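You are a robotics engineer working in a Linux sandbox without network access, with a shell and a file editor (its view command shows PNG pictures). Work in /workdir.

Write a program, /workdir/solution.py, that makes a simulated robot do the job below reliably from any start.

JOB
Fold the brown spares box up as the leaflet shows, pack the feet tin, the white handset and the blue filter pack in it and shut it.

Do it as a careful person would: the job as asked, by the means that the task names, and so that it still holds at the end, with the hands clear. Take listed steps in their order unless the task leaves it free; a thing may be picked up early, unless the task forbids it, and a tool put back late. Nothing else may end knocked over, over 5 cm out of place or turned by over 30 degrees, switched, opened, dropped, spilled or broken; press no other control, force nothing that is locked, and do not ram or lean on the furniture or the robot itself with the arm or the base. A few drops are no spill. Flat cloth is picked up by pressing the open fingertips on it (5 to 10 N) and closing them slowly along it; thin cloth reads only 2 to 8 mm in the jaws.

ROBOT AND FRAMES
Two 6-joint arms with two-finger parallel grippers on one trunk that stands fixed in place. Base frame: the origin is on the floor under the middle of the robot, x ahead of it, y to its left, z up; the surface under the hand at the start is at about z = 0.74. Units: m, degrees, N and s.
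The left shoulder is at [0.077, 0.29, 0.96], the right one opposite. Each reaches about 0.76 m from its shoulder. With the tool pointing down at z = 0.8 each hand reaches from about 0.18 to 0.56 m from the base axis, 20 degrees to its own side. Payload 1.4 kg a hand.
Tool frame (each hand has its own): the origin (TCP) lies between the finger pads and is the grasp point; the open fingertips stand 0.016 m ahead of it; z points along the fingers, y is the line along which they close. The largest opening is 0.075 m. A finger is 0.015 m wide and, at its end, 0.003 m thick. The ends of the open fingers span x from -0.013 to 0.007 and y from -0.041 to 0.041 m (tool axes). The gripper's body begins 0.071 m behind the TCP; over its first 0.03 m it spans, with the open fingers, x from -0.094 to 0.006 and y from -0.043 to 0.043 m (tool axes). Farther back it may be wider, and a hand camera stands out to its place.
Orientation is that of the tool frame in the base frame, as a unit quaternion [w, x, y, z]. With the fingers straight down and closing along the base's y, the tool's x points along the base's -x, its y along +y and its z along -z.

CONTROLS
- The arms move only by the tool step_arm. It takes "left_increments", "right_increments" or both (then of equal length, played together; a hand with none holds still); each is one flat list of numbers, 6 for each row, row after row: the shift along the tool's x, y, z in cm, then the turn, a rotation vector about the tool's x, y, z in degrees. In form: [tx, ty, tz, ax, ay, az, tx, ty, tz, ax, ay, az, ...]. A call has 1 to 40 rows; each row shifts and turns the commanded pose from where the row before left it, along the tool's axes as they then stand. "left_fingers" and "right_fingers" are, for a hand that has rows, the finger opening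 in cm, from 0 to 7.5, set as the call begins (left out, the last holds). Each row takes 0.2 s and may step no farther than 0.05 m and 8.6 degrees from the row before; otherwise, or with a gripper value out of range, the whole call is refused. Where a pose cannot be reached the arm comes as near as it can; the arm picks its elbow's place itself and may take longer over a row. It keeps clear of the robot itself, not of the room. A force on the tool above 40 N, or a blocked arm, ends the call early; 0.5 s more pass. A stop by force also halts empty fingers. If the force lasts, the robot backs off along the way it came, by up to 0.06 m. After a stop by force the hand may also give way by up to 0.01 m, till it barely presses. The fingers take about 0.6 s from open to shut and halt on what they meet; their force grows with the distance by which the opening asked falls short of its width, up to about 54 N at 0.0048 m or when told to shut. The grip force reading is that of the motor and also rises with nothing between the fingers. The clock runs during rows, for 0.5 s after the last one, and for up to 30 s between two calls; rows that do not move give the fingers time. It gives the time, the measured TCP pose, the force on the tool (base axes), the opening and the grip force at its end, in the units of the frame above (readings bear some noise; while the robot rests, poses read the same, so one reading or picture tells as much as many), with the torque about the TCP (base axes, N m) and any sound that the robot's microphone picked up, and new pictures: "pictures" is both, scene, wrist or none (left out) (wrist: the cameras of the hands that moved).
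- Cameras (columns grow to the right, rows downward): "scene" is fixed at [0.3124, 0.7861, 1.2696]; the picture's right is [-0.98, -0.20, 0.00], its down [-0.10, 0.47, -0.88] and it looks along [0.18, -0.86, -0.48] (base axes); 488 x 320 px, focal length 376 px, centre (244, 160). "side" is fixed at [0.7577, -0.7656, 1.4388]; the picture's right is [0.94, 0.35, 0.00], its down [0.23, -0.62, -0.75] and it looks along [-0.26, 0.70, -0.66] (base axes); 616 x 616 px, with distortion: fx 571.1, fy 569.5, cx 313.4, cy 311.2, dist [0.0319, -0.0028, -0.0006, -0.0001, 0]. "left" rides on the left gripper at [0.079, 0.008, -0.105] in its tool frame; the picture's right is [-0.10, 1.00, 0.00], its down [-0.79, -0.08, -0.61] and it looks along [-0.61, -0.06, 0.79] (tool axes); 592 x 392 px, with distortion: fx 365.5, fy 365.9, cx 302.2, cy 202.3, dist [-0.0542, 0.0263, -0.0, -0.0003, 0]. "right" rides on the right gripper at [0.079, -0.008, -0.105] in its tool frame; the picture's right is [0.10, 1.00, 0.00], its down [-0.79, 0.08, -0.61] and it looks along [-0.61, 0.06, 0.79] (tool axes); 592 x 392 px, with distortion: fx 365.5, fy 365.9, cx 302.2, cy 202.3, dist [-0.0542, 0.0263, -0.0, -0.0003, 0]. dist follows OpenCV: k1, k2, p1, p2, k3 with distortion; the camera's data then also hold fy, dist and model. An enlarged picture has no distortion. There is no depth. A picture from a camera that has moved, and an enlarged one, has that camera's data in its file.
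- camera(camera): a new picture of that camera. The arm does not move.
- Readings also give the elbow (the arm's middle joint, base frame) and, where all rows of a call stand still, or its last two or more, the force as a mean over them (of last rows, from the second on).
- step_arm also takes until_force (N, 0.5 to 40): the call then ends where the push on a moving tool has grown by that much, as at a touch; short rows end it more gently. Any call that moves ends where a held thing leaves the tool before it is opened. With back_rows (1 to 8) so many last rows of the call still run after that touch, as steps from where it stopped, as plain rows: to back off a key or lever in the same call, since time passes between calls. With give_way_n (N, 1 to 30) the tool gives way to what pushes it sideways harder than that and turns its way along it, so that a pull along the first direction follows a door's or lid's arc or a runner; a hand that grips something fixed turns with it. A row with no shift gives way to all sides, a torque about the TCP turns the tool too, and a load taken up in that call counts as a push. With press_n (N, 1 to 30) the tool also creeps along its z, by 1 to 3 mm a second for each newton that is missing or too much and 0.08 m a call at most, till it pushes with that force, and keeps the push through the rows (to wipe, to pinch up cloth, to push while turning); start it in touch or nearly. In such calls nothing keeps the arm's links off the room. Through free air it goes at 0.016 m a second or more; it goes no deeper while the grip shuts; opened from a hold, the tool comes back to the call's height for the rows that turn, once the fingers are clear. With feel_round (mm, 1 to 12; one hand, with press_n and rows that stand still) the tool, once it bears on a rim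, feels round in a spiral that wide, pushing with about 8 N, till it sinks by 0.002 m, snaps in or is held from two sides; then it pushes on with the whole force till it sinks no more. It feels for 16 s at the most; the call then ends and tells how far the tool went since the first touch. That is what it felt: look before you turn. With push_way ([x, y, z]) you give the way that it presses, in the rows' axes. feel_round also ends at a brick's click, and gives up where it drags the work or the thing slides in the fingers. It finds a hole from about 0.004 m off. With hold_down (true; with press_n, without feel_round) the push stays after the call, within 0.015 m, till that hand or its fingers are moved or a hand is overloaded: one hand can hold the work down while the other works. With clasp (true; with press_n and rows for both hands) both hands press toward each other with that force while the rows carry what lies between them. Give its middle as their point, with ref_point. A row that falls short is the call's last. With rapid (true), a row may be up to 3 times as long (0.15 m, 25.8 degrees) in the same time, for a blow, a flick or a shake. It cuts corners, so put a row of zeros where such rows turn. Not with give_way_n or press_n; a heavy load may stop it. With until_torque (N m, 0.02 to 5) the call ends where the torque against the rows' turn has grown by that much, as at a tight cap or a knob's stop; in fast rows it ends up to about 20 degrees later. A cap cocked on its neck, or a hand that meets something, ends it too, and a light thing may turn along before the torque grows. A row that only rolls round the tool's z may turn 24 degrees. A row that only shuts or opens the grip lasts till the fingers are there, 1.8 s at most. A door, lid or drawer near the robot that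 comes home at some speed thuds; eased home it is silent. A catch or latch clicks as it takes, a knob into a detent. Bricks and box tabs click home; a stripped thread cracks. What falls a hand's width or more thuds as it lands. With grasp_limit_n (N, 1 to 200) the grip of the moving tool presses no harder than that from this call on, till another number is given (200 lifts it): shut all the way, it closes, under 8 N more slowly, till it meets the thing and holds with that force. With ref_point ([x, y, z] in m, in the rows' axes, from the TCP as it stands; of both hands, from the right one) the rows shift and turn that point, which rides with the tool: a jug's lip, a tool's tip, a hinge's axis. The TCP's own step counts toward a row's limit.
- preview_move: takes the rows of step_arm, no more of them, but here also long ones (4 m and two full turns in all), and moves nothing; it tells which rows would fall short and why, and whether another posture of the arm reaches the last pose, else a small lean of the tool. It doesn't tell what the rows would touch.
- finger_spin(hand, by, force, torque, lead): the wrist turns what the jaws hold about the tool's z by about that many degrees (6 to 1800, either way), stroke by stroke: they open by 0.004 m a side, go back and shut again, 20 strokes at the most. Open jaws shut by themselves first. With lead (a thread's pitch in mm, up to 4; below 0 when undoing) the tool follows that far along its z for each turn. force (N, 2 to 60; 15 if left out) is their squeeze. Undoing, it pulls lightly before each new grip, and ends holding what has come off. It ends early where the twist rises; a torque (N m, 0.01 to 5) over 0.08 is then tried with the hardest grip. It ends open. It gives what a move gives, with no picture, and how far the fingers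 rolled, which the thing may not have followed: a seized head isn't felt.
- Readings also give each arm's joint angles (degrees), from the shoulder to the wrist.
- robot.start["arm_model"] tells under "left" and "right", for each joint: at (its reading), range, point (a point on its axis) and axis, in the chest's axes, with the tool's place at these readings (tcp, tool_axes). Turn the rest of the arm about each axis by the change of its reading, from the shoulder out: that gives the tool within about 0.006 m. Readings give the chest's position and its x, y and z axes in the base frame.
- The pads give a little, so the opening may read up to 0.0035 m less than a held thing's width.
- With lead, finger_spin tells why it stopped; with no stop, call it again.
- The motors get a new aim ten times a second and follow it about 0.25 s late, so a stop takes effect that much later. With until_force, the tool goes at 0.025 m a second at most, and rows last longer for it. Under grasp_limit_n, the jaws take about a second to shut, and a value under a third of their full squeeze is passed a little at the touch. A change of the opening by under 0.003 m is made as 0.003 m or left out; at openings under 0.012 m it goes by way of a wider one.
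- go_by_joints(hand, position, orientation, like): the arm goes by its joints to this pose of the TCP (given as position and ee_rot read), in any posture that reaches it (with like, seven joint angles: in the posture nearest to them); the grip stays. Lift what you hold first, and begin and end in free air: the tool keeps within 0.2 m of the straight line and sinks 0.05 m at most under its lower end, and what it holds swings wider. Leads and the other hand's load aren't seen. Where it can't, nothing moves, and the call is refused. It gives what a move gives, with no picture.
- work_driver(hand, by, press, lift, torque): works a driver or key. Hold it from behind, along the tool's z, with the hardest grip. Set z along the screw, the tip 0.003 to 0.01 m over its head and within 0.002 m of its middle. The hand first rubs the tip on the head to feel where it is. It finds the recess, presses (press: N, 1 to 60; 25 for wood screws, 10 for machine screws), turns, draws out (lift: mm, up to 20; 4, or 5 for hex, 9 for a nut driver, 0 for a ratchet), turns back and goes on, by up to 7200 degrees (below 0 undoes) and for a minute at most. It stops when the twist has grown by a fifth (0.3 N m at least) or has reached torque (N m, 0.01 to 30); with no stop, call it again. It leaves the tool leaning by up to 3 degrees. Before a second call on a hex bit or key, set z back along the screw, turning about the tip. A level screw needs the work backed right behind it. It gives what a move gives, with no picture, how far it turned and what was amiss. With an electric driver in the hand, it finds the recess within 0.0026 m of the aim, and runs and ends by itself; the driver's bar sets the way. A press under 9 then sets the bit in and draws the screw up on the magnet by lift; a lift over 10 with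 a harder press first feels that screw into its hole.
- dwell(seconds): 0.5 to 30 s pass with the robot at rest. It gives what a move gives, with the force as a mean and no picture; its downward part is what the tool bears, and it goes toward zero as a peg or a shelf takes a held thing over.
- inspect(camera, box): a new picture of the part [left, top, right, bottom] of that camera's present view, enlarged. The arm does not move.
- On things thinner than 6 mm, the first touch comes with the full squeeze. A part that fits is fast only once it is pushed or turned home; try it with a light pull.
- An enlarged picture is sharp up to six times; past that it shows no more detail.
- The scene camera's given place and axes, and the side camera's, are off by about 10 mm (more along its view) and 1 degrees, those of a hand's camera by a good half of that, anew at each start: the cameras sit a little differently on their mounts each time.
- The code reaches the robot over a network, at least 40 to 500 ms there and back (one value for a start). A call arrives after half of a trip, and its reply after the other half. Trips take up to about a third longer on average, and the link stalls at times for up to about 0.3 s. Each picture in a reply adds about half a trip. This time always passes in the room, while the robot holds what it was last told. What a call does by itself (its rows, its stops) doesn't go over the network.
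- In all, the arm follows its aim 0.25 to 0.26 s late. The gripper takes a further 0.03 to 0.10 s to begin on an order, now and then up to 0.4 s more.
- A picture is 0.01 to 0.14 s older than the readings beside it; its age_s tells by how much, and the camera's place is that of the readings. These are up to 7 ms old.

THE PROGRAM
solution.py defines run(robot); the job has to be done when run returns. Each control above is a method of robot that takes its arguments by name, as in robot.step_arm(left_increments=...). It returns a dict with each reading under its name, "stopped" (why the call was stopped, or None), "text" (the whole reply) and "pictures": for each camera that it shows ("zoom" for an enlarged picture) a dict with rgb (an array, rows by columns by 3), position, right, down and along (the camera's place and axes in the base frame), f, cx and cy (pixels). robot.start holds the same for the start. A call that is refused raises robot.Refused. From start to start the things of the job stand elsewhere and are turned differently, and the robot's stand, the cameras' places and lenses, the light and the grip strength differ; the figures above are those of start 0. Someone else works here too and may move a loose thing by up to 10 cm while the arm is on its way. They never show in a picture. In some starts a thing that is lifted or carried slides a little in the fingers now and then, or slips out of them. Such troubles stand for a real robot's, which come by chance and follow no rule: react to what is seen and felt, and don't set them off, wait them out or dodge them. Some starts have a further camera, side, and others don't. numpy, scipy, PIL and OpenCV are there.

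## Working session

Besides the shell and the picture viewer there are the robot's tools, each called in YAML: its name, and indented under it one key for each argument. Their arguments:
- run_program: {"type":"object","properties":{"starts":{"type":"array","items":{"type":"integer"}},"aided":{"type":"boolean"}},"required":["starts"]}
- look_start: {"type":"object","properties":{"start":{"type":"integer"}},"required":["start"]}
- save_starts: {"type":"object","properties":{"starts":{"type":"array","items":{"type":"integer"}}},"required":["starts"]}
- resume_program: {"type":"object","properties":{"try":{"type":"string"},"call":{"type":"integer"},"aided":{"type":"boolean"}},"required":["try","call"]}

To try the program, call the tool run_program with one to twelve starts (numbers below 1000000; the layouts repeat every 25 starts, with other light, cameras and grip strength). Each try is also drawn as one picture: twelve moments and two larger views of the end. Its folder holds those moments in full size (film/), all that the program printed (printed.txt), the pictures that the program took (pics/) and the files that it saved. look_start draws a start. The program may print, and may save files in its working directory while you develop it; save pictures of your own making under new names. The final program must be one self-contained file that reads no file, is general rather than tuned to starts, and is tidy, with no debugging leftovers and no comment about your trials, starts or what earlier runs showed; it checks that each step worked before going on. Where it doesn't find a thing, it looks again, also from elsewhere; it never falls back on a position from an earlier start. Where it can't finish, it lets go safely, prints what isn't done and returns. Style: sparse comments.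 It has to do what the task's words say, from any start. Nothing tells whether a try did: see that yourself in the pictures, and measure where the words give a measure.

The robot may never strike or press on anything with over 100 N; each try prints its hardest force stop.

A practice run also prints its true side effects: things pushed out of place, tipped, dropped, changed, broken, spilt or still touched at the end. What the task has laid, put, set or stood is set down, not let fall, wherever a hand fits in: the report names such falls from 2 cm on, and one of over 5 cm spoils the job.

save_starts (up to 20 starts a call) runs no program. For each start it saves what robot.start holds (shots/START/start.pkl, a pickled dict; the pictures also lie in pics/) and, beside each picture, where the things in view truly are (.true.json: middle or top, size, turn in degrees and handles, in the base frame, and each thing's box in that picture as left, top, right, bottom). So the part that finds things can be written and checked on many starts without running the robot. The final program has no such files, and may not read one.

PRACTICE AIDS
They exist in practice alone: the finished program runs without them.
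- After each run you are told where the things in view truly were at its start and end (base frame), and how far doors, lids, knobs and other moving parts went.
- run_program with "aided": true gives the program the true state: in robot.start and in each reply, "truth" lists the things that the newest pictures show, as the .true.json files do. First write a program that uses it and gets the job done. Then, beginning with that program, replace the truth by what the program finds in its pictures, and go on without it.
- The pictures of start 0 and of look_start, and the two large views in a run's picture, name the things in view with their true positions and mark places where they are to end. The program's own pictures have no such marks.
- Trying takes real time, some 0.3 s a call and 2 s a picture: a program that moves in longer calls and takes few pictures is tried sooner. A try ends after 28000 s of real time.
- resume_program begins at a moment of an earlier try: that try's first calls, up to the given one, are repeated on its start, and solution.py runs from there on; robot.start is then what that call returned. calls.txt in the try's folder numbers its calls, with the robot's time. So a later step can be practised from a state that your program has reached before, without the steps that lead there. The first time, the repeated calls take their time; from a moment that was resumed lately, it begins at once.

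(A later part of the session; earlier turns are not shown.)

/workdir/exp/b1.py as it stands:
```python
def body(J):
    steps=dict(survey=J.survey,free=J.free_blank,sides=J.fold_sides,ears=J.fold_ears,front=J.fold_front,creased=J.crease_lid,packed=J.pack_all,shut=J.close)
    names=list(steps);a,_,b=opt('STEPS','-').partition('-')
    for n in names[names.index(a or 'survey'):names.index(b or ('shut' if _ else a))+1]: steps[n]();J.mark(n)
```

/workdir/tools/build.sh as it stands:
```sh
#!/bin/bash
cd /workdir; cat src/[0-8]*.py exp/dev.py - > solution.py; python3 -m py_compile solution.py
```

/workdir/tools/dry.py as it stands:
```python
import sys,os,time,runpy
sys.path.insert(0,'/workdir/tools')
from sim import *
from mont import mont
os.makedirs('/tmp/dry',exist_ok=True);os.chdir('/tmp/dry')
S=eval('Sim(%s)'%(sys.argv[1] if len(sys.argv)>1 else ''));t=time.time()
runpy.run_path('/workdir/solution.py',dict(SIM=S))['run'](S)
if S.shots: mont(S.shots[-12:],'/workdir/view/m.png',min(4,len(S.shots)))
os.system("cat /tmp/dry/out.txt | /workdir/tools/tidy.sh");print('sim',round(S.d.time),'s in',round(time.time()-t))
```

```bash
cd /workdir; cp -r src old/src_070; diff -u old/src_068/10_kin.py src/10_kin.py; diff -u old/src_068/30_plan.py src/30_plan.py; diff -u old/src_068/70_fold.py src/70_fold.py; diff -u old/src_068/75_order.py src/75_order.py; diff -u old/src_068/50_sight.py src/50_sight.py
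```

```text
--- old/src_068/10_kin.py	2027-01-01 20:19:15.787608462 +0000
+++ src/10_kin.py	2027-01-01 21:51:01.114682846 +0000
@@ -150,11 +150,15 @@
 PLAY = np.radians([0.17, 0.1, 0.02, 0.06, 0.12, 0.06])
 
 
+def base_tilt(hand, cal):
+    return exp_rot((cal[9], cal[10], 0)), vec(0.35, 0.1 * HANDS[hand], 0.8)
+
+
 def true_pose(hand, q, cal, way=0.0):
     """The tool's pose for motor angles q; way is the direction each joint last moved in."""
     load = gravity_load(hand, q) - vec(0, 9, 4.5, 0, 0, 0)
     _, _, p, R = chain(hand, q + cal[:6] + SAG * (1 + cal[17]) * load - PLAY * (1 + cal[18]) * way)
-    tilt, centre = exp_rot((cal[9], cal[10], 0)), vec(0.35, 0.1 * HANDS[hand], 0.8)
+    tilt, centre = base_tilt(hand, cal)
     return centre + tilt @ (p - centre) + cal[6:9], tilt @ R
 
 
--- old/src_068/30_plan.py	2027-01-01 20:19:15.787678212 +0000
+++ src/30_plan.py	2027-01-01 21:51:01.114259355 +0000
@@ -10,7 +10,9 @@
 
 def arm_room(hand, poses, opening, cal):
     """For many poses at once: the joints' margin in degrees, and balls that cover the arm."""
-    p, R = np.array([w[0] for w in poses]) - cal[6:9], np.array([w[1] for w in poses])
+    tilt, centre = base_tilt(hand, cal)
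+    p = centre + (np.array([w[0] for w in poses]) - cal[6:9] - centre) @ tilt
+    R = tilt.T @ np.array([w[1] for w in poses])
     wrist = p - R @ (TIP + (0.044, 0, 0.1663))
     reach = wrist - arm_base(hand)
     span = np.hypot(reach[:, 0], reach[:, 1])
@@ -39,15 +41,27 @@
     return np.degrees(room.min(1)), balls
 
 
+def finger_section(up):
+    """A finger's thickness and flare at a distance from its tip, in mm."""
+    return np.interp(up, (0, 27, 66), (2, 6.5, 23)), np.interp(up, (0, 50, 70), (6, 56, 95))
+
+
 def finger_points(pose, opening):
     """Points along the fingers' outer edges."""
     up = np.arange(0.0, 71.0, 5.0)
-    thickness, flare = np.interp(up, (0, 27, 66), (2, 6.5, 23)), np.interp(up, (0, 50, 70), (6, 56, 95))
+    thickness, flare = finger_section(up)
     lines = [np.c_[x, side * (y + opening / 2), -up] for side in (1, -1)
              for x, y in ((6 + 0 * up, thickness), (-flare, np.minimum(thickness, 5)))]
     return pose[0] + np.concatenate(lines) @ pose[1].T / 1000
 
 
+def room_for_fingers(points, pose, opening):
+    """How far the points stay from the fingers and the gap between them, in mm."""
+    x, y, z = (1000 * (points - pose[0]) @ pose[1]).T
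+    thickness, flare = finger_section(-z)
+    return np.max([x - 6, -x - flare, np.abs(y) - opening / 2 - thickness, z], axis=0).min(initial=50)
+
+
 def room_in_box(frame, pose, opening):
     """How far the fingers stay from the walls, in mm."""
     points = frame.local(finger_points(pose, opening))
--- old/src_068/70_fold.py	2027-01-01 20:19:15.787758242 +0000
+++ src/70_fold.py	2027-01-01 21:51:01.115014306 +0000
@@ -16,10 +16,16 @@
         arms, frame, angle = self.arms, self.crease_frame(name), self.box.angles[name]
         if name == "inner":
             frame, angle = frame.sub(-RIDGE / 2, 0, (1, 0), (0, 1)), angle + self.box.angles["ridge"]
+        flat, steep = angle < 10, angle > 50
+        edge = max(length * cosd(angle), 0) + CARD / 2 * sind(angle)
+        inset, wide = min(69 - edge, 22 if flat else inside), min(edge + 31, 75) if flat else 75
+        overhang = frame.at(edge, along[1])[0] < self.table.edge - 0.006
+        first = 2 if steep else -2 - flat * max(self.retries % 4, 3 * overhang)
+        last, grip = 27 if flat or name == "inner" else 33, 17 + self.retries if flat else 12
 
         def stages(c):
             poses = [frame.pose(-back, c.y, z, c.heading, roll, c.pitch, width / 2, (0, 0, -press))
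-                     for back, z, roll, width, press in ((17, 80, 0, 75, 0), (22, 3, -2, 75, 20),
+                     for back, z, roll, width, press in ((inset - 5, 80, first, wide, 0), (inset, 3, first, wide, 20),
                                                          (22, 3, 33, 55, 25), (inside, 3, 33, 15, 25))]
             return [{c.hand: (poses, 75)}]
 
@@ -40,14 +46,8 @@
             rise = length * sind(angle) + back * sind(roll) - (back + edge) * sind(first)
             return back * cosd(roll) + np.sqrt(max(length ** 2 - rise ** 2, 0)) + CARD / 2 * sind(angle)
 
-        flat, steep = angle < 10, angle > 50
         floor = 6 * abs(sind(c.pitch))
-        edge = max(length * cosd(angle), 0) + CARD / 2 * sind(angle)
-        tip = vec(-min(69 - edge, 22 if flat else inside), c.y, floor + 1)
-        overhang = frame.at(edge, c.y)[0] < self.table.edge - 0.006
-        first = 2 if steep else -2 - flat * max(self.retries % 4, 3 * overhang)
-        last, grip = 27 if flat or name == "inner" else 33, 17 + self.retries if flat else 12
-        wide = min(edge + 31, 75) if flat else 75
+        tip = vec(-inset, c.y, floor + 1)
         arms.travel({hand: pose(tip + (5, 0, 80), first, wide)}, fingers=wide, rest=0)
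         self.go(hand, pose(tip + (5, 0, 10), first, wide))
         self.go(hand, pose(tip, first, wide), step=0.004)
--- old/src_068/75_order.py	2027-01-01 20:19:15.788316062 +0000
+++ src/75_order.py	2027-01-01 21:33:15.253632913 +0000
@@ -22,9 +22,6 @@
     def loose_things(self):
         return [thing for thing in self.things if thing.place is not None and not (thing.packed or self.holds(thing))]
 
-    def holds(self, thing):
-        return self.box.angles["front"] > 80 and np.abs(self.box.frame.local(thing.outline())[:, :2]).max() < HALF + 2
-
     def needed(self, places, creases):
         """For each place of the box, the points that it and the fingers at these creases take up."""
         shape = Shape(self.box.angles)
@@ -112,30 +109,41 @@
         room = np.minimum.reduce([table.inland, table.off_cloth, table.off(*taken, *others)])
         return np.array([table.at(room, thing.outline(place)).min() for place in places])
 
-    def places_near(self, thing, turns):
-        """Places round a thing, those first that are near it and within easy reach."""
+    def places_near(self, thing, turns, taken):
+        """Free places round a thing, those first that are near it, roomy and within easy reach."""
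         moves = np.mgrid[-0.3:0.2:0.012, -0.24:0.25:0.012].reshape(2, -1).T
-        reach = np.linalg.norm(thing.place[:2] + moves - arm_base(nearer_hand(thing.place))[:2], axis=1)
-        order = np.argsort(np.linalg.norm(moves, axis=1) + 4 * np.maximum(np.abs(reach - 0.36) - 0.11, 0))
-        return np.array([(*(thing.place[:2] + move), turn) for move in moves[order] for turn in turns])
+        places = np.array([(*(thing.place[:2] + move), turn) for move in moves for turn in turns])
+        way, reach = cdist([thing.place[:2], arm_base(nearer_hand(thing.place))[:2]], places[:, :2])
+        room = self.room_round(thing, places, taken)
+        cost = way + 4 * np.maximum(np.abs(reach - 0.36) - 0.11, 0) + 3 * np.maximum(0.042 - room, 0)
+        order = np.argsort(cost, kind="stable")
+        return places[order[((room > 0.02) & (way > 0.02))[order]]]
+
+    def draw_clear(self, thing):
+        """Draws a thing to a free place, if possible by a way that widens as it goes."""
+        rim, shares = [self.box.rim()], vec(0.2, 0.4, 0.6, 0.8)
+        places, now = self.places_near(thing, thing.place[2:], rim), self.room_round(thing, [thing.place], rim)[0]
+        room = np.array([self.room_round(thing, thing.place + t * (places - thing.place), rim) for t in shares]).T
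+        for widening in (0.03, 0.0):
+            free = (room > np.minimum(now - 0.004 + widening * shares, 0.02 * shares)).all(1)
+            if free.any():
+                return self.draw(thing, places[free][0])
+        raise Hindered(f"there is no free way for the {thing.name}")
 
     def fetch(self, thing, place, into_box=False):
-        """Carries a thing to a place; if it lies too far off to be picked up, draws it nearer."""
-        try:
-            self.carry(thing, place, into_box)
-        except Cramped:
-            places, rim = self.places_near(thing, thing.place[2:]), [self.box.rim()]
-            now = self.room_round(thing, [thing.place], rim)[0]
-            for t in (1.0, 0.8, 0.6, 0.4, 0.2):
-                room = self.room_round(thing, thing.place + t * (places - thing.place), rim)
-                places = places[room > min(now - 0.004 + 0.03 * t, 0.02 * t)]
-            if not len(places) or self.holds(thing):
-                raise
-            self.draw_in(thing, places[0])
+        """Carries a thing to a place; if it cannot be picked up where it lies, draws it clear instead."""
+        misses = sum(np.linalg.norm(thing.place[:2] - spot) < 0.008 for spot in thing.tried_at)
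+        thing.tried_at.append(thing.place[:2].copy())
+        if misses % 4 < 3 or self.holds(thing):
+            try:
+                return self.carry(thing, place, into_box)
+            except Cramped:
+                if self.holds(thing):
+                    raise
+        self.draw_clear(thing)
 
     def park(self, thing, taken):
-        places = self.places_near(thing, (thing.place[2], 0))
-        places = places[self.room_round(thing, places, taken) > 0.02]
+        places = self.places_near(thing, (thing.place[2], 0), taken)
         if not len(places):
             raise Hindered(f"there is no free place for the {thing.name}")
         self.fetch(thing, places[0])
--- old/src_068/50_sight.py	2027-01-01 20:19:15.787735082 +0000
+++ src/50_sight.py	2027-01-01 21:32:06.080182806 +0000
@@ -143,9 +143,8 @@
     def frame(self):
         return box_frame(*self.place, self.mirror)
 
-    def rim(self, place=None):
-        frame = self.frame if place is None else box_frame(*place, self.mirror)
-        return frame.world(Shape(self.angles).rim()[0][::3])
+    def rim(self):
+        return self.frame.world(Shape(self.angles).rim()[0])
 
     def search(self, views, shift, turn, names=PANELS):
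         """Tries places up to shift (m) and turn (degrees) away, coarsely first."""
```

```bash
cd /workdir; cat src/55_table.py; cat src/65_move.py
```

```text
# ---------------------------------------------------------------- the table and the loose things

def level_grid(low, high, step, z):
    x, y = np.mgrid[low[0]:high[0]:step, low[1]:high[1]:step]
    return np.stack([x, y, np.full_like(x, z)], -1)


def spacing(grid):
    return grid[1, 0, 0] - grid[0, 0, 0]


def blur(image, spread):
    return cv2.GaussianBlur(image, (0, 0), spread)


def mosaic(views, points, seen_in):
    """The mean of what the views show at the points, by how sharply each sees them, and that weight."""
    total, weights = 0.0, 1e-6
    for view in views:
        eye = view.place()[0]
        clear = np.float32(view.sample(view.clear, view.pixels(points)) > 0.99)
        weight = clear * (0.3 * (eye[2] - TABLE) / ((points - eye) ** 2).sum(-1)) ** 2
        total, weights = total + weight * seen_in(view, points, clear), weights + weight
    return np.float32(total / weights), weights


def signed_distance(mask):
    outside, inside = (cv2.distanceTransform(np.uint8(m), cv2.DIST_L2, 5) for m in (~mask, mask))
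    return np.minimum(outside, 999) - inside


class Table:
    """A map of the table's top and of the cloth that lies about on it."""

    LOW, HIGH, CELL = vec(0.1, -0.65), vec(0.85, 0.6), 0.003

    def __init__(self, views):
        self.points = level_grid(self.LOW, self.HIGH, self.CELL, TABLE)
        light, _ = mosaic(views, self.points, lambda v, p, _: v.sample(v.colours, v.pixels(p))[..., 0])
        x, y = self.points[:, 0, 0], self.points[0, :, 1]
        profile = np.median(light[x < 0.45][:, np.abs(y) < 0.25], axis=1)
        self.edge = x[1 + np.argmax(profile[2:] - profile[:-2])]
        top, _ = mosaic(views, self.points, lambda v, p, _: v.sample(v.table + v.card + v.cloth, v.pixels(p)))
        top = cv2.morphologyEx(np.uint8(top > 0.6), cv2.MORPH_CLOSE, np.ones((25, 25))) > 0
        self.inland = self.CELL * signed_distance(~top | (x < self.edge)[:, None])
        self.cloth = np.zeros(top.shape, bool)
        self.update(views, True)

    def update(self, views, stirred):
        """Maps the cloth anew; it can have spread only to where it was stirred."""
        cloth, weight = mosaic(views, self.points, lambda v, p, _: v.sample(v.cloth, v.pixels(p + 0.007 * UP)))
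        cloth = np.uint8(np.where(weight > 0.1, (cloth > 0.75) & (self.cloth | stirred), self.cloth))
        outlines = cv2.findContours(cv2.morphologyEx(cloth, cv2.MORPH_OPEN, np.ones((3, 3))),
                                    cv2.RETR_EXTERNAL, cv2.CHAIN_APPROX_SIMPLE)[0]
        self.cloth = cv2.drawContours(0 * cloth, [o for o in outlines if cv2.contourArea(o) > 40], -1, 1, -1) > 0
        self.off_cloth = self.CELL * signed_distance(self.cloth)
        tops = (self.points + np.clip(0.015 - self.off_cloth, 0, 0.06)[..., None] * UP)[::5, ::5]
        self.heaps = tops[self.off_cloth[::5, ::5] < -0.008]

    def off(self, *groups):
        """A map of the distance from the convex hulls of groups of points."""
        covered = np.zeros(self.cloth.shape, np.uint8)
        for points in groups:
            cells = np.int32(((points[:, 1::-1] - self.LOW[::-1]) / self.CELL).round())
            cv2.fillConvexPoly(covered, cv2.convexHull(cells), 1)
        return self.CELL * signed_distance(covered > 0)

    def at(self, field, points):
        cells = np.clip(((points[..., :2] - self.LOW) / self.CELL).round(), 0, np.subtract(field.shape, 1))
        return field[tuple(np.moveaxis(cells.astype(int), -1, 0))]


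class Thing:
    """Something to be packed. Its axes are u along it and v across, in mm; slot is its place in the box."""

    symmetry, round, grip = 180, False, 20

    def __init__(self):
        self.place, self.packed, self.doubts, self.tried_at = None, False, 0, []

    def pattern(self, u, v):
        """The look of the top, and where that counts."""
        raise NotImplementedError

    def seen_in(self, view, points, clear):
        """The local contrast at the height of the top, and where the colour could be this thing's."""
        light, warm, _ = self.top_view(view, points)
        spread = 0.03 / spacing(points)
        mean = blur(light * clear, spread) / (blur(clear, spread) + 1e-4)
        return np.stack([light - mean, band(warm, -0.3, 0.24, 0.1)])

    def top_view(self, view, points):
        return view.sample(view.colours, view.pixels(points + UP * self.size[2] / 1000)).transpose(2, 0, 1)

    def likeness(self, layers, pattern, mask):
        """How like this thing the picture is round each of its cells."""
        image, likely = layers
        pattern = pattern[0] - (pattern[0] * mask).sum()
        spread = cv2.filter2D(image ** 2, -1, mask) - cv2.filter2D(image, -1, mask) ** 2 + 0.06 ** 2
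        fit = cv2.filter2D(image, -1, pattern * mask) / np.sqrt(spread * (pattern ** 2 * mask).sum())
        return fit * cv2.filter2D(likely, -1, mask)

    def match(self, views, table, centre, reach, step, turns):
        half = int(np.hypot(*self.size[:2]) / 2000 / step + 0.008 / step)
        points = level_grid(centre - reach - half * step, centre + reach + half * step, step, TABLE)
        layers, weight = mosaic(views, points, self.seen_in)
        covered = np.float32(np.minimum(weight / 0.03, 1) * (table.at(table.inland, points) > -0.012))
        x, y = 1000 * step * (np.mgrid[-3 * half - 1:3 * half + 2, -3 * half - 1:3 * half + 2] / 3)
        best = (0.0, None)
        for turn in turns:
            parts = self.pattern(x * cosd(turn) + y * sind(turn), y * cosd(turn) - x * sind(turn))
            *pattern, mask = (cv2.resize(np.float32(part), None, fx=1 / 3, fy=1 / 3, interpolation=cv2.INTER_AREA)
                              for part in parts)
            mask /= mask.sum()
            score = self.likeness(layers, pattern, mask) * cv2.filter2D(covered, -1, mask) ** 2
            score *= (np.abs(points[..., :2] - centre) < reach).all(-1)
            cell = np.unravel_index(np.argmax(score), score.shape)
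            if score[cell] > best[0]:
                best = score[cell], vec(*points[cell][:2], turn)
        return best

    def find(self, views, table, reach=None, least=0.62):
        """Looks for it on the whole table or round its last place, which is kept if it is not seen."""
        if not views:
            return False
        area = (self.place[:2], reach) if reach else (vec(0.48, 0), vec(0.34, 0.58))
        score, place = self.match(views, table, *area, 0.0025, range(0, self.symmetry, 9))
        if score > 0.6 * least:
            fine = 0 * place[2:] if self.round else np.arange(-7.5, 8, 1.5)
            score, place = self.match(views, table, place[:2], 0.01, 0.001, place[2] + fine)
        if score > least:
            self.place = place
        return score > least

    def frame(self, place=None):
        x, y, turn = self.place if place is None else place
        axes = rot(2, np.radians(turn))
        return Frame(vec(x, y, TABLE), axes[:, 0], axes[:, 1])

    def corners(self):
        return vec((1, 1, 2), (1, -1, 2), (-1, -1, 2), (-1, 1, 2)) / 2

    def outline(self, place=None):
        """Points round its top."""
        corners = self.frame(place).world(self.corners() * self.size)
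        return np.concatenate(np.linspace(corners, np.roll(corners, 1, 0), 4, endpoint=False))


class Tin(Thing):
    """Its top mirrors the room in any shade, so it is known by its rim."""

    name, size, slot = "feet tin", vec(55, 55, 24), (-30, -25, 0)
    round, symmetry = True, 1

    def pattern(self, u, v):
        radius, angle = np.hypot(u, v), np.arctan2(v, u)
        arcs = [(np.abs(radius - 27.3) < 1) & (np.cos(angle - middle) > 0.96) for middle in np.radians(range(0, 360, 30))]
        return *[arc * wave(2 * angle) / arc.mean() for arc in arcs for wave in (np.cos, np.sin)], radius < 29

    def seen_in(self, view, points, clear):
        """The edges, as vectors at twice the angle of their direction, and where the colour could be its own."""
        step, (light, warm, green) = spacing(points), self.top_view(view, points)
        gx, gy = np.gradient([blur(layer, 0.0006 / step) for layer in (light, 2 * warm)], step, axis=(1, 2))
        xx, yy, xy = (blur((a * b).sum(0), 0.0008 / step) for a, b in ((gx, gx), (gy, gy), (gx, gy)))
        likely = band(warm, -0.4, 0.6, 0.2) * band(green, -0.25, 9, 0.1)
        return np.stack([*np.divide([xx - yy, 2 * xy], xx + yy + 8 ** 2), likely])

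    def likeness(self, layers, pattern, mask):
        arcs = [sum(cv2.filter2D(layer, -1, part) for layer, part in zip(layers[:2], pattern[i:])) / mask.size
                for i in range(0, len(pattern), 2)]
        return (np.mean(arcs, 0) - 0.6 * np.std(arcs, 0)) * cv2.filter2D(layers[2], -1, mask)

    def corners(self):
        return np.array([(*polar(0.5, angle), 1) for angle in range(0, 360, 30)])


class Handset(Thing):
    name, size, slot = "white handset", vec(115, 38, 17), (0, 43, 0)
    symmetry = 360

    def pattern(self, u, v):
        keys = np.min([np.hypot(u - at, np.abs(v) - 9) for at in (-43.5, -29.5, -15.5, 42.5)], axis=0)
        return (keys > 4.3) & (np.hypot(u - 10.5, v) > 11), (np.abs(u) < 53) & (np.abs(v) < 16)


class Pack(Thing):
    name, size, slot = "blue filter pack", vec(70, 45, 20), (41, -27, 90)
    grip = 9

    def pattern(self, u, v):
        beyond = np.maximum(np.abs(u) - 35, np.abs(v) - 22.5)
        return beyond < 0, beyond < 7

    def seen_in(self, view, points, clear):
        """What is blue both at the height of its top and of its foot is its plan."""
        letters = np.ones((2 * int(0.004 / spacing(points)) + 1,) * 2)
        blue = [cv2.morphologyEx(band(view.sample(view.colours, view.pixels(points + UP * z))[..., 1], -9, -0.6, 0.45),
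                                 cv2.MORPH_CLOSE, letters) for z in (0, self.size[2] / 1000)]
        return np.stack([np.minimum(*blue), np.ones_like(clear)])


# ---------------------------------------------------------------- moving things about

SLIDING = dict(x=(-20, 25, 50, 2), heading=(-80, 0, 80, 4), lean=(0, 0, 45, 15))


class Mover(Worker):
    """Slides the box and fetches, carries and sets down the things."""

    def stroke(self, tracks, press):
        """Presses fingertips on something and draws it along; a track gives the poses from 0 to 1."""
        def pose(track, t, height, force=0.0, share=0.0):
            push = force * (share * unit(track(t + 0.1)[0] - track(t)[0]) - UP)
            return *raised(track(t), height), np.r_[push, 0, 0, 0]

        def go(*points, **options):
            self.arms.move({h: [pose(track, *p) for p in points] for h, track in tracks.items()}, **options)

        self.arms.travel({h: pose(track, 0, 0.09) for h, track in tracks.items()}, fingers=0, grasp_limit_n=HARD)
        go((0, 0.012), rest=0)
        go((0, 0), (0, 0, press), step=0.004)
        go(*[(t, 0, press, 0.6) for t in (0.1, 0.4, 0.7, 1.0)], step=0.008)
        go((1, 0), (1, 0.012), (1, 0.1))

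    def track_to(self, place, c):
        """The poses of a fingertip that goes along with the box from where that lies to a place."""
        start, change = self.box.place, place - self.box.place
        change[2] = wrap(change[2], 2 * np.pi)

        def pose(t):
            heading = c.heading + t * np.degrees(change[2])
            return box_frame(*(start + change * t), self.box.mirror).at(c.x, c.y, CARD), tool_axes(heading, c.lean, heading)
        return pose

    def slide(self, place):
        """Slides the box to a place with both hands, aiming a little beyond it as the fingers slip."""
        box = self.box
        place = place + np.clip(0.5 * wrap(place - box.place, 2 * np.pi), *np.outer((-1, 1), (0.004, 0.008, 0.05)))

        def stages(c):
            track = self.track_to(place, c)
            yield {c.hand: ([raised(track(t), z) for t in (0, 1) for z in (0, 0.08)], 0)}
            if c.y < HALF and max(box.angles["side", k] for k in (NEAR, FAR)) > 30:
                yield room_in_box(box.frame, track(0), 0) + 15

        plans = [self.plan(stages, hand={self.front_hand: 0}, y=(-50, -30, 10, 2), **SLIDING),
                 self.plan(stages, hand={self.back_hand: 0}, y=(180, 230, 265, 2), **SLIDING)]
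        tracks = {c.hand: self.track_to(place, c) for c in plans}
        box.place = place - 0.25 * wrap(place - box.place, 2 * np.pi)
        self.stroke(tracks, 8)

    def tug(self, snag, spot):
        """Pinches cloth at a spot and pulls it off the blank, which the other hand holds in line with the snag."""
        arms, frame = self.arms, self.box.frame
        outward, abreast = np.clip(bearing(spot - frame.at(0, frame.local(spot)[1])), -50, 50), frame.local(snag)[1]

        def pinch(c, distance=0.0, height=0.0, pull=0.0):
            return (spot + distance * c.away + height * UP, tool_axes(c.cloth_heading, c.cloth_lean, c.cloth_heading),
                    np.r_[pull * c.away, 0, 0, 0])

        def stages(c):
            c.hold = frame.at(c.x, c.y, CARD - 1), tool_axes(c.heading, c.lean, c.heading), vec(0, 0, -16, 0, 0, 0)
            c.away = unit((snag - c.hold[0]) * (1, 1, 0))
            c.braced = *c.hold[:2], c.hold[2] - np.r_[12 * c.away, 0, 0, 0]
            yield {c.hand: ([pinch(c, 0, 0.09), pinch(c), pinch(c, 0.04, 0.008, 15)], 45),
                   other(c.hand): ([raised(c.hold, 0.1), c.braced], c.spread)}
            tips = frame.local(c.hold[0] + np.outer((-1, 1), c.hold[1][:, 1]) * c.spread / 2000)
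            yield 2 * np.abs(tips[:, 1] + HALF - 4.5).min() - 10  # The fingertips would catch in the slots.

        c = self.plan(stages, 0, hand=dict.fromkeys(HANDS, 0), spread={60: 0}, x=(-50, 20, 60, 2),
                      y=(max(abreast - 190, -140), np.clip(abreast, -140, 250), min(abreast + 190, 250), 15),
                      heading=(-110, 0, 110, 2), lean=(0, 0, 40, 10),
                      cloth_heading=(outward - 70, outward, outward + 70, 6), cloth_lean=(0, 0, 58, 6))
        hand = c.hand
        self.rest(hand)
        self.begin_held(c, pinch(c, 0, 0.09), 45)
        self.go(hand, pinch(c, 0, 0.015), step=0.02, rest=0)
        self.go(hand, pinch(c), step=0.005)
        arms.bear(hand, -6 * UP)
        self.go(hand, arms.standing(hand), fingers=0, rest=5)
        if arms.opening(hand) < 1:
            raise Hindered("the jaws missed the cloth")
        arms.bear(other(hand), c.braced[2])
        for pull in range(2, 30, 3):
            self.go(hand, pinch(c, 0.02, 0.008, pull), step=0.008, rest=12 if pull > 9 else 2)
            if np.hypot(*(arms.pose(hand)[0] - spot)[:2]) > 0.03 + 0.001 * pull:
                break
        self.go(hand, pinch(c, 0.035, 0.008), step=0.012)
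        self.squeeze(hand, 45)
        self.go(hand, pinch(c, 0.03, 0.04), pinch(c, 0.02, 0.11), step=0.02, rest=0)

    def holds(self, thing):
        return self.box.angles["front"] > 80 and np.abs(self.box.frame.local(thing.outline())[:, :2]).max() < HALF + 2

    def standing_round(self, thing):
        """Points on all else that stands up from the table."""
        points = np.concatenate([self.box.rim(), self.table.heaps]
                                + [t.outline() for t in self.things if t is not thing and t.place is not None])
        return points[points[:, 2] > TABLE + 0.01]

    def draw(self, thing, spot):
        """Draws a thing toward a spot by its edge or, if the fingertips have no room behind it, by its top."""
        hand, frame, shift = nearer_hand(thing.place), thing.frame(), np.r_[spot[:2] - thing.place[:2], 0]
        away, around = -unit(shift) @ frame.axes[:, :2], self.standing_round(thing)
        edge = np.min(thing.size[:2] / 2 / (1 if thing.round else np.abs(away) + 1e-6))
        start, press = frame.at(*(edge + 13) * away, thing.size[2] - 4), 3
        if np.any(cdist([start[:2]], around[:, :2]) < 0.02):
            start, press = frame.at(0, 0, thing.size[2]), 5
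        outward = bearing(start - arm_base(hand))

        def track(c):
            return lambda t: (start + t * shift, tool_axes(c.heading, c.lean * (1 - t * c.rise), outward))

        def stages(c):
            poses = [track(c)(t) for t in (0, 0.5, 1)]
            yield {hand: ([raised(pose, z) for pose in poses for z in (0, 0.09)], 0)}
            yield min(room_for_fingers(around, pose, 0) for pose in poses) + 12

        c = self.plan(stages, heading=(outward - 112, outward, outward + 112, 6), lean=(0, 0, 64, 25), rise=(0, 0.5, 0.7, 4))
        self.rest(other(hand))
        self.stroke({hand: track(c)}, press)
        thing.place[:2] += 0.7 * shift[:2]

    def carry(self, thing, place, into_box=False):
        """Picks a thing up and sets it down at a place."""
        arms, width = self.arms, thing.size[1]
        around, slack = self.standing_round(thing), 20 if self.holds(thing) else 5

        def grasp(c, at, floor=0.0):
            return thing.frame(at).pose(c.along, 0, 4 + floor + 0.5 * abs(c.tilt), c.heading, c.lean, c.tilt)

        def ends(c):
            here = thing.place * (1, 1, not thing.round) + (0, 0, c.spin)
            return grasp(c, here), grasp(c, place + (0, 0, c.turn), CARD * into_box)

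        def hover(pose):
            return pose[0] + 0.02 * UP + pose[1] @ (0.022, 0, -0.08), pose[1]

        def stages(c):
            pick, put = ends(c)
            yield {c.hand: ([hover(pick), raised(pick, 0.1), pick, raised(put, 0.07), put], 75),
                   other(c.hand): ([RESTING[other(c.hand)]], 75)}
            yield room_for_fingers(around, pick, 75) + slack
            yield 15 + 3 * (40 - abs(c.lean)) if c.lean * cosd(c.heading) < 0 else 50
            if into_box:
                yield 2 * room_in_box(self.box.frame, put, width + 8) + 20

        turns = (dict(spin=(-180, 0, 180, 0), turn=(-180, 0, 180, 0), along=(0, 0, 0, 0), heading={0: 0}) if thing.round
                 else dict(spin={0: 0}, turn={0: 0, 180: 0}, along=(-5, 0, 5, 3), heading={0: 0, 180: 0}))
        c = self.plan(stages, 5, hand={nearer_hand(thing.place): 0}, lean=(-40, 0, 40, 8), tilt=(-6, 0, 6, 5), **turns)
        hand = c.hand
        self.rest(other(hand))
        planned = thing.place.copy()
        if not thing.find(self.views_from({hand: hover(ends(c)[0])}), self.table, 0.02, 0.5):
            raise Hindered(f"the {thing.name} is not under the hand")
        if np.hypot(*(thing.place - planned)[:2]) > 0.013:
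            raise Hindered(f"the {thing.name} has been moved")
        thing.place[2] = planned[2] + wrap(thing.place[2] - planned[2], 180)
        pick, put = ends(c)

        load = (thing.outline() - thing.size[2] / 1000 * UP - pick[0]) @ pick[1]
        over_cloth = self.table.at(self.table.off_cloth, np.linspace(pick[0], put[0])).min() < 0.04
        height = 0.115 if over_cloth else 0.072

        def check_grip():
            if abs(arms.opening(hand) - width + 1.5) > 5:
                raise Hindered(f"the {thing.name} is not in the jaws")

        def lower(pose):
            """Tells if the thing has come all the way down."""
            check_grip()
            self.go(hand, raised(pose, 0.06), raised(pose, 0.01), step=0.012, rest=0)
            self.go(hand, pose, (*pose[:2], vec(0, 0, -2, 0, 0, 0)), step=0.004)
            return arms.pose(hand)[0][2] < pose[0][2] + 0.012

        def take(start, end):
            self.go(hand, raised(start, 0.025), raised(start, height), step=0.015)
            check_grip()
            arms.travel({hand: raised(end, height)}, load, preview=True)

        aimed = thing.place.copy()
        self.go(hand, raised(pick, 0.035), step=0.02, rest=2, pictures="wrist")
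        if not thing.find(self.newest_views([hand]), self.table, 0.005, 0.45) and thing.doubts < 3:
            thing.doubts += 1
            thing.find(self.newest_views([hand]), self.table, 0.11)
            raise Hindered(f"the {thing.name} is no longer between the fingers")
        thing.place = aimed
        self.go(hand, pick, step=0.006)
        if arms.pose(hand)[0][2] > pick[0][2] + 0.008:
            raise Hindered(f"the fingers do not pass the {thing.name}")
        self.go(hand, pick, fingers=0, grasp_limit_n=thing.grip, rest=5)
        check_grip()
        try:
            take(pick, put)
        except Hindered:
            put = pick
        if not lower(put) and put is not pick:
            take(put, pick)
            put = pick
            lower(put)
        if put is not pick:
            thing.place = place.copy()
        arms.bear(hand, NO_PUSH, fingers=width + 10, rest=3)
        self.go(hand, raised(put, 0.03), raised(put, 0.1), step=0.012, rest=0)
        if put is pick:
            raise Hindered(f"the place for the {thing.name} is out of reach")
```

```bash
cd /workdir; export OMP_NUM_THREADS=1; (echo "LIMIT=72"; cat exp/b1.py) | tools/build.sh; time timeout 400 python3 tools/dry.py "box=(.40,.10,-180),mu=(.8,.5,1)" 2>&1 | tail -25; cp old/solution_068.py solution.py
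```

```text
491 folding > at=394,116,-89.0 wF=29 
508 folding > at=395,116,-88.9 wF=85 
528 folding > at=394,116,-89.0 flap=1 wN=13 
545 folding > at=393,116,-89.2 wN=28 
 STOP [('pinch', 1606)] +571 force limit
562 folding > at=395,116,-88.5 wN=61 
587 folding > at=395,116,-88.3 wN=92 
607 folding > at=395,114,-88.3 flap=13 
624 folding > at=395,112,-88.3 flap=32 eFb=87 
== creased 641 1min
624 folding > wF=84 
647 fetch > tin=425,137,-147 
 plan carry left lean=-40 tilt=6 0 0 along=4 180 room=-14
665 fetch > eNb=91 hand=532,290,-161 
676 fetch > hand=396,67,-179 
 plan carry right lean=40 tilt=6 0 180 along=-5 0 room=-7
695 fetch > pack=529,-387,-98 
706 fetch > pack=350,138,93 
== packed 724 2min
724 raise_back_wall > 
724 raise_back_wall > at=392,117,-89.9 back=28 lid=-1 flap=62 wN=91 eNb=90 eFb=88 hand=392,74,177 
747 shut_lid > at=392,117,-89.7 front=89 back=87 lid=93 flap=85 eNb=89 wF=88 eFb=89 
== shut 777 2min
end 21:52 21:55 777 cpu 119 at=392,117,-89.7 front=89 ridge=90 inner=90 back=87 lid=93 flap=85 sN=89 wN=91 eNf=90 eNb=89 sF=89 wF=88 eFf=90 eFb=89
sim 1376 s in 122
real	2m2.452s
user	1m57.970s
sys	0m2.127s
```

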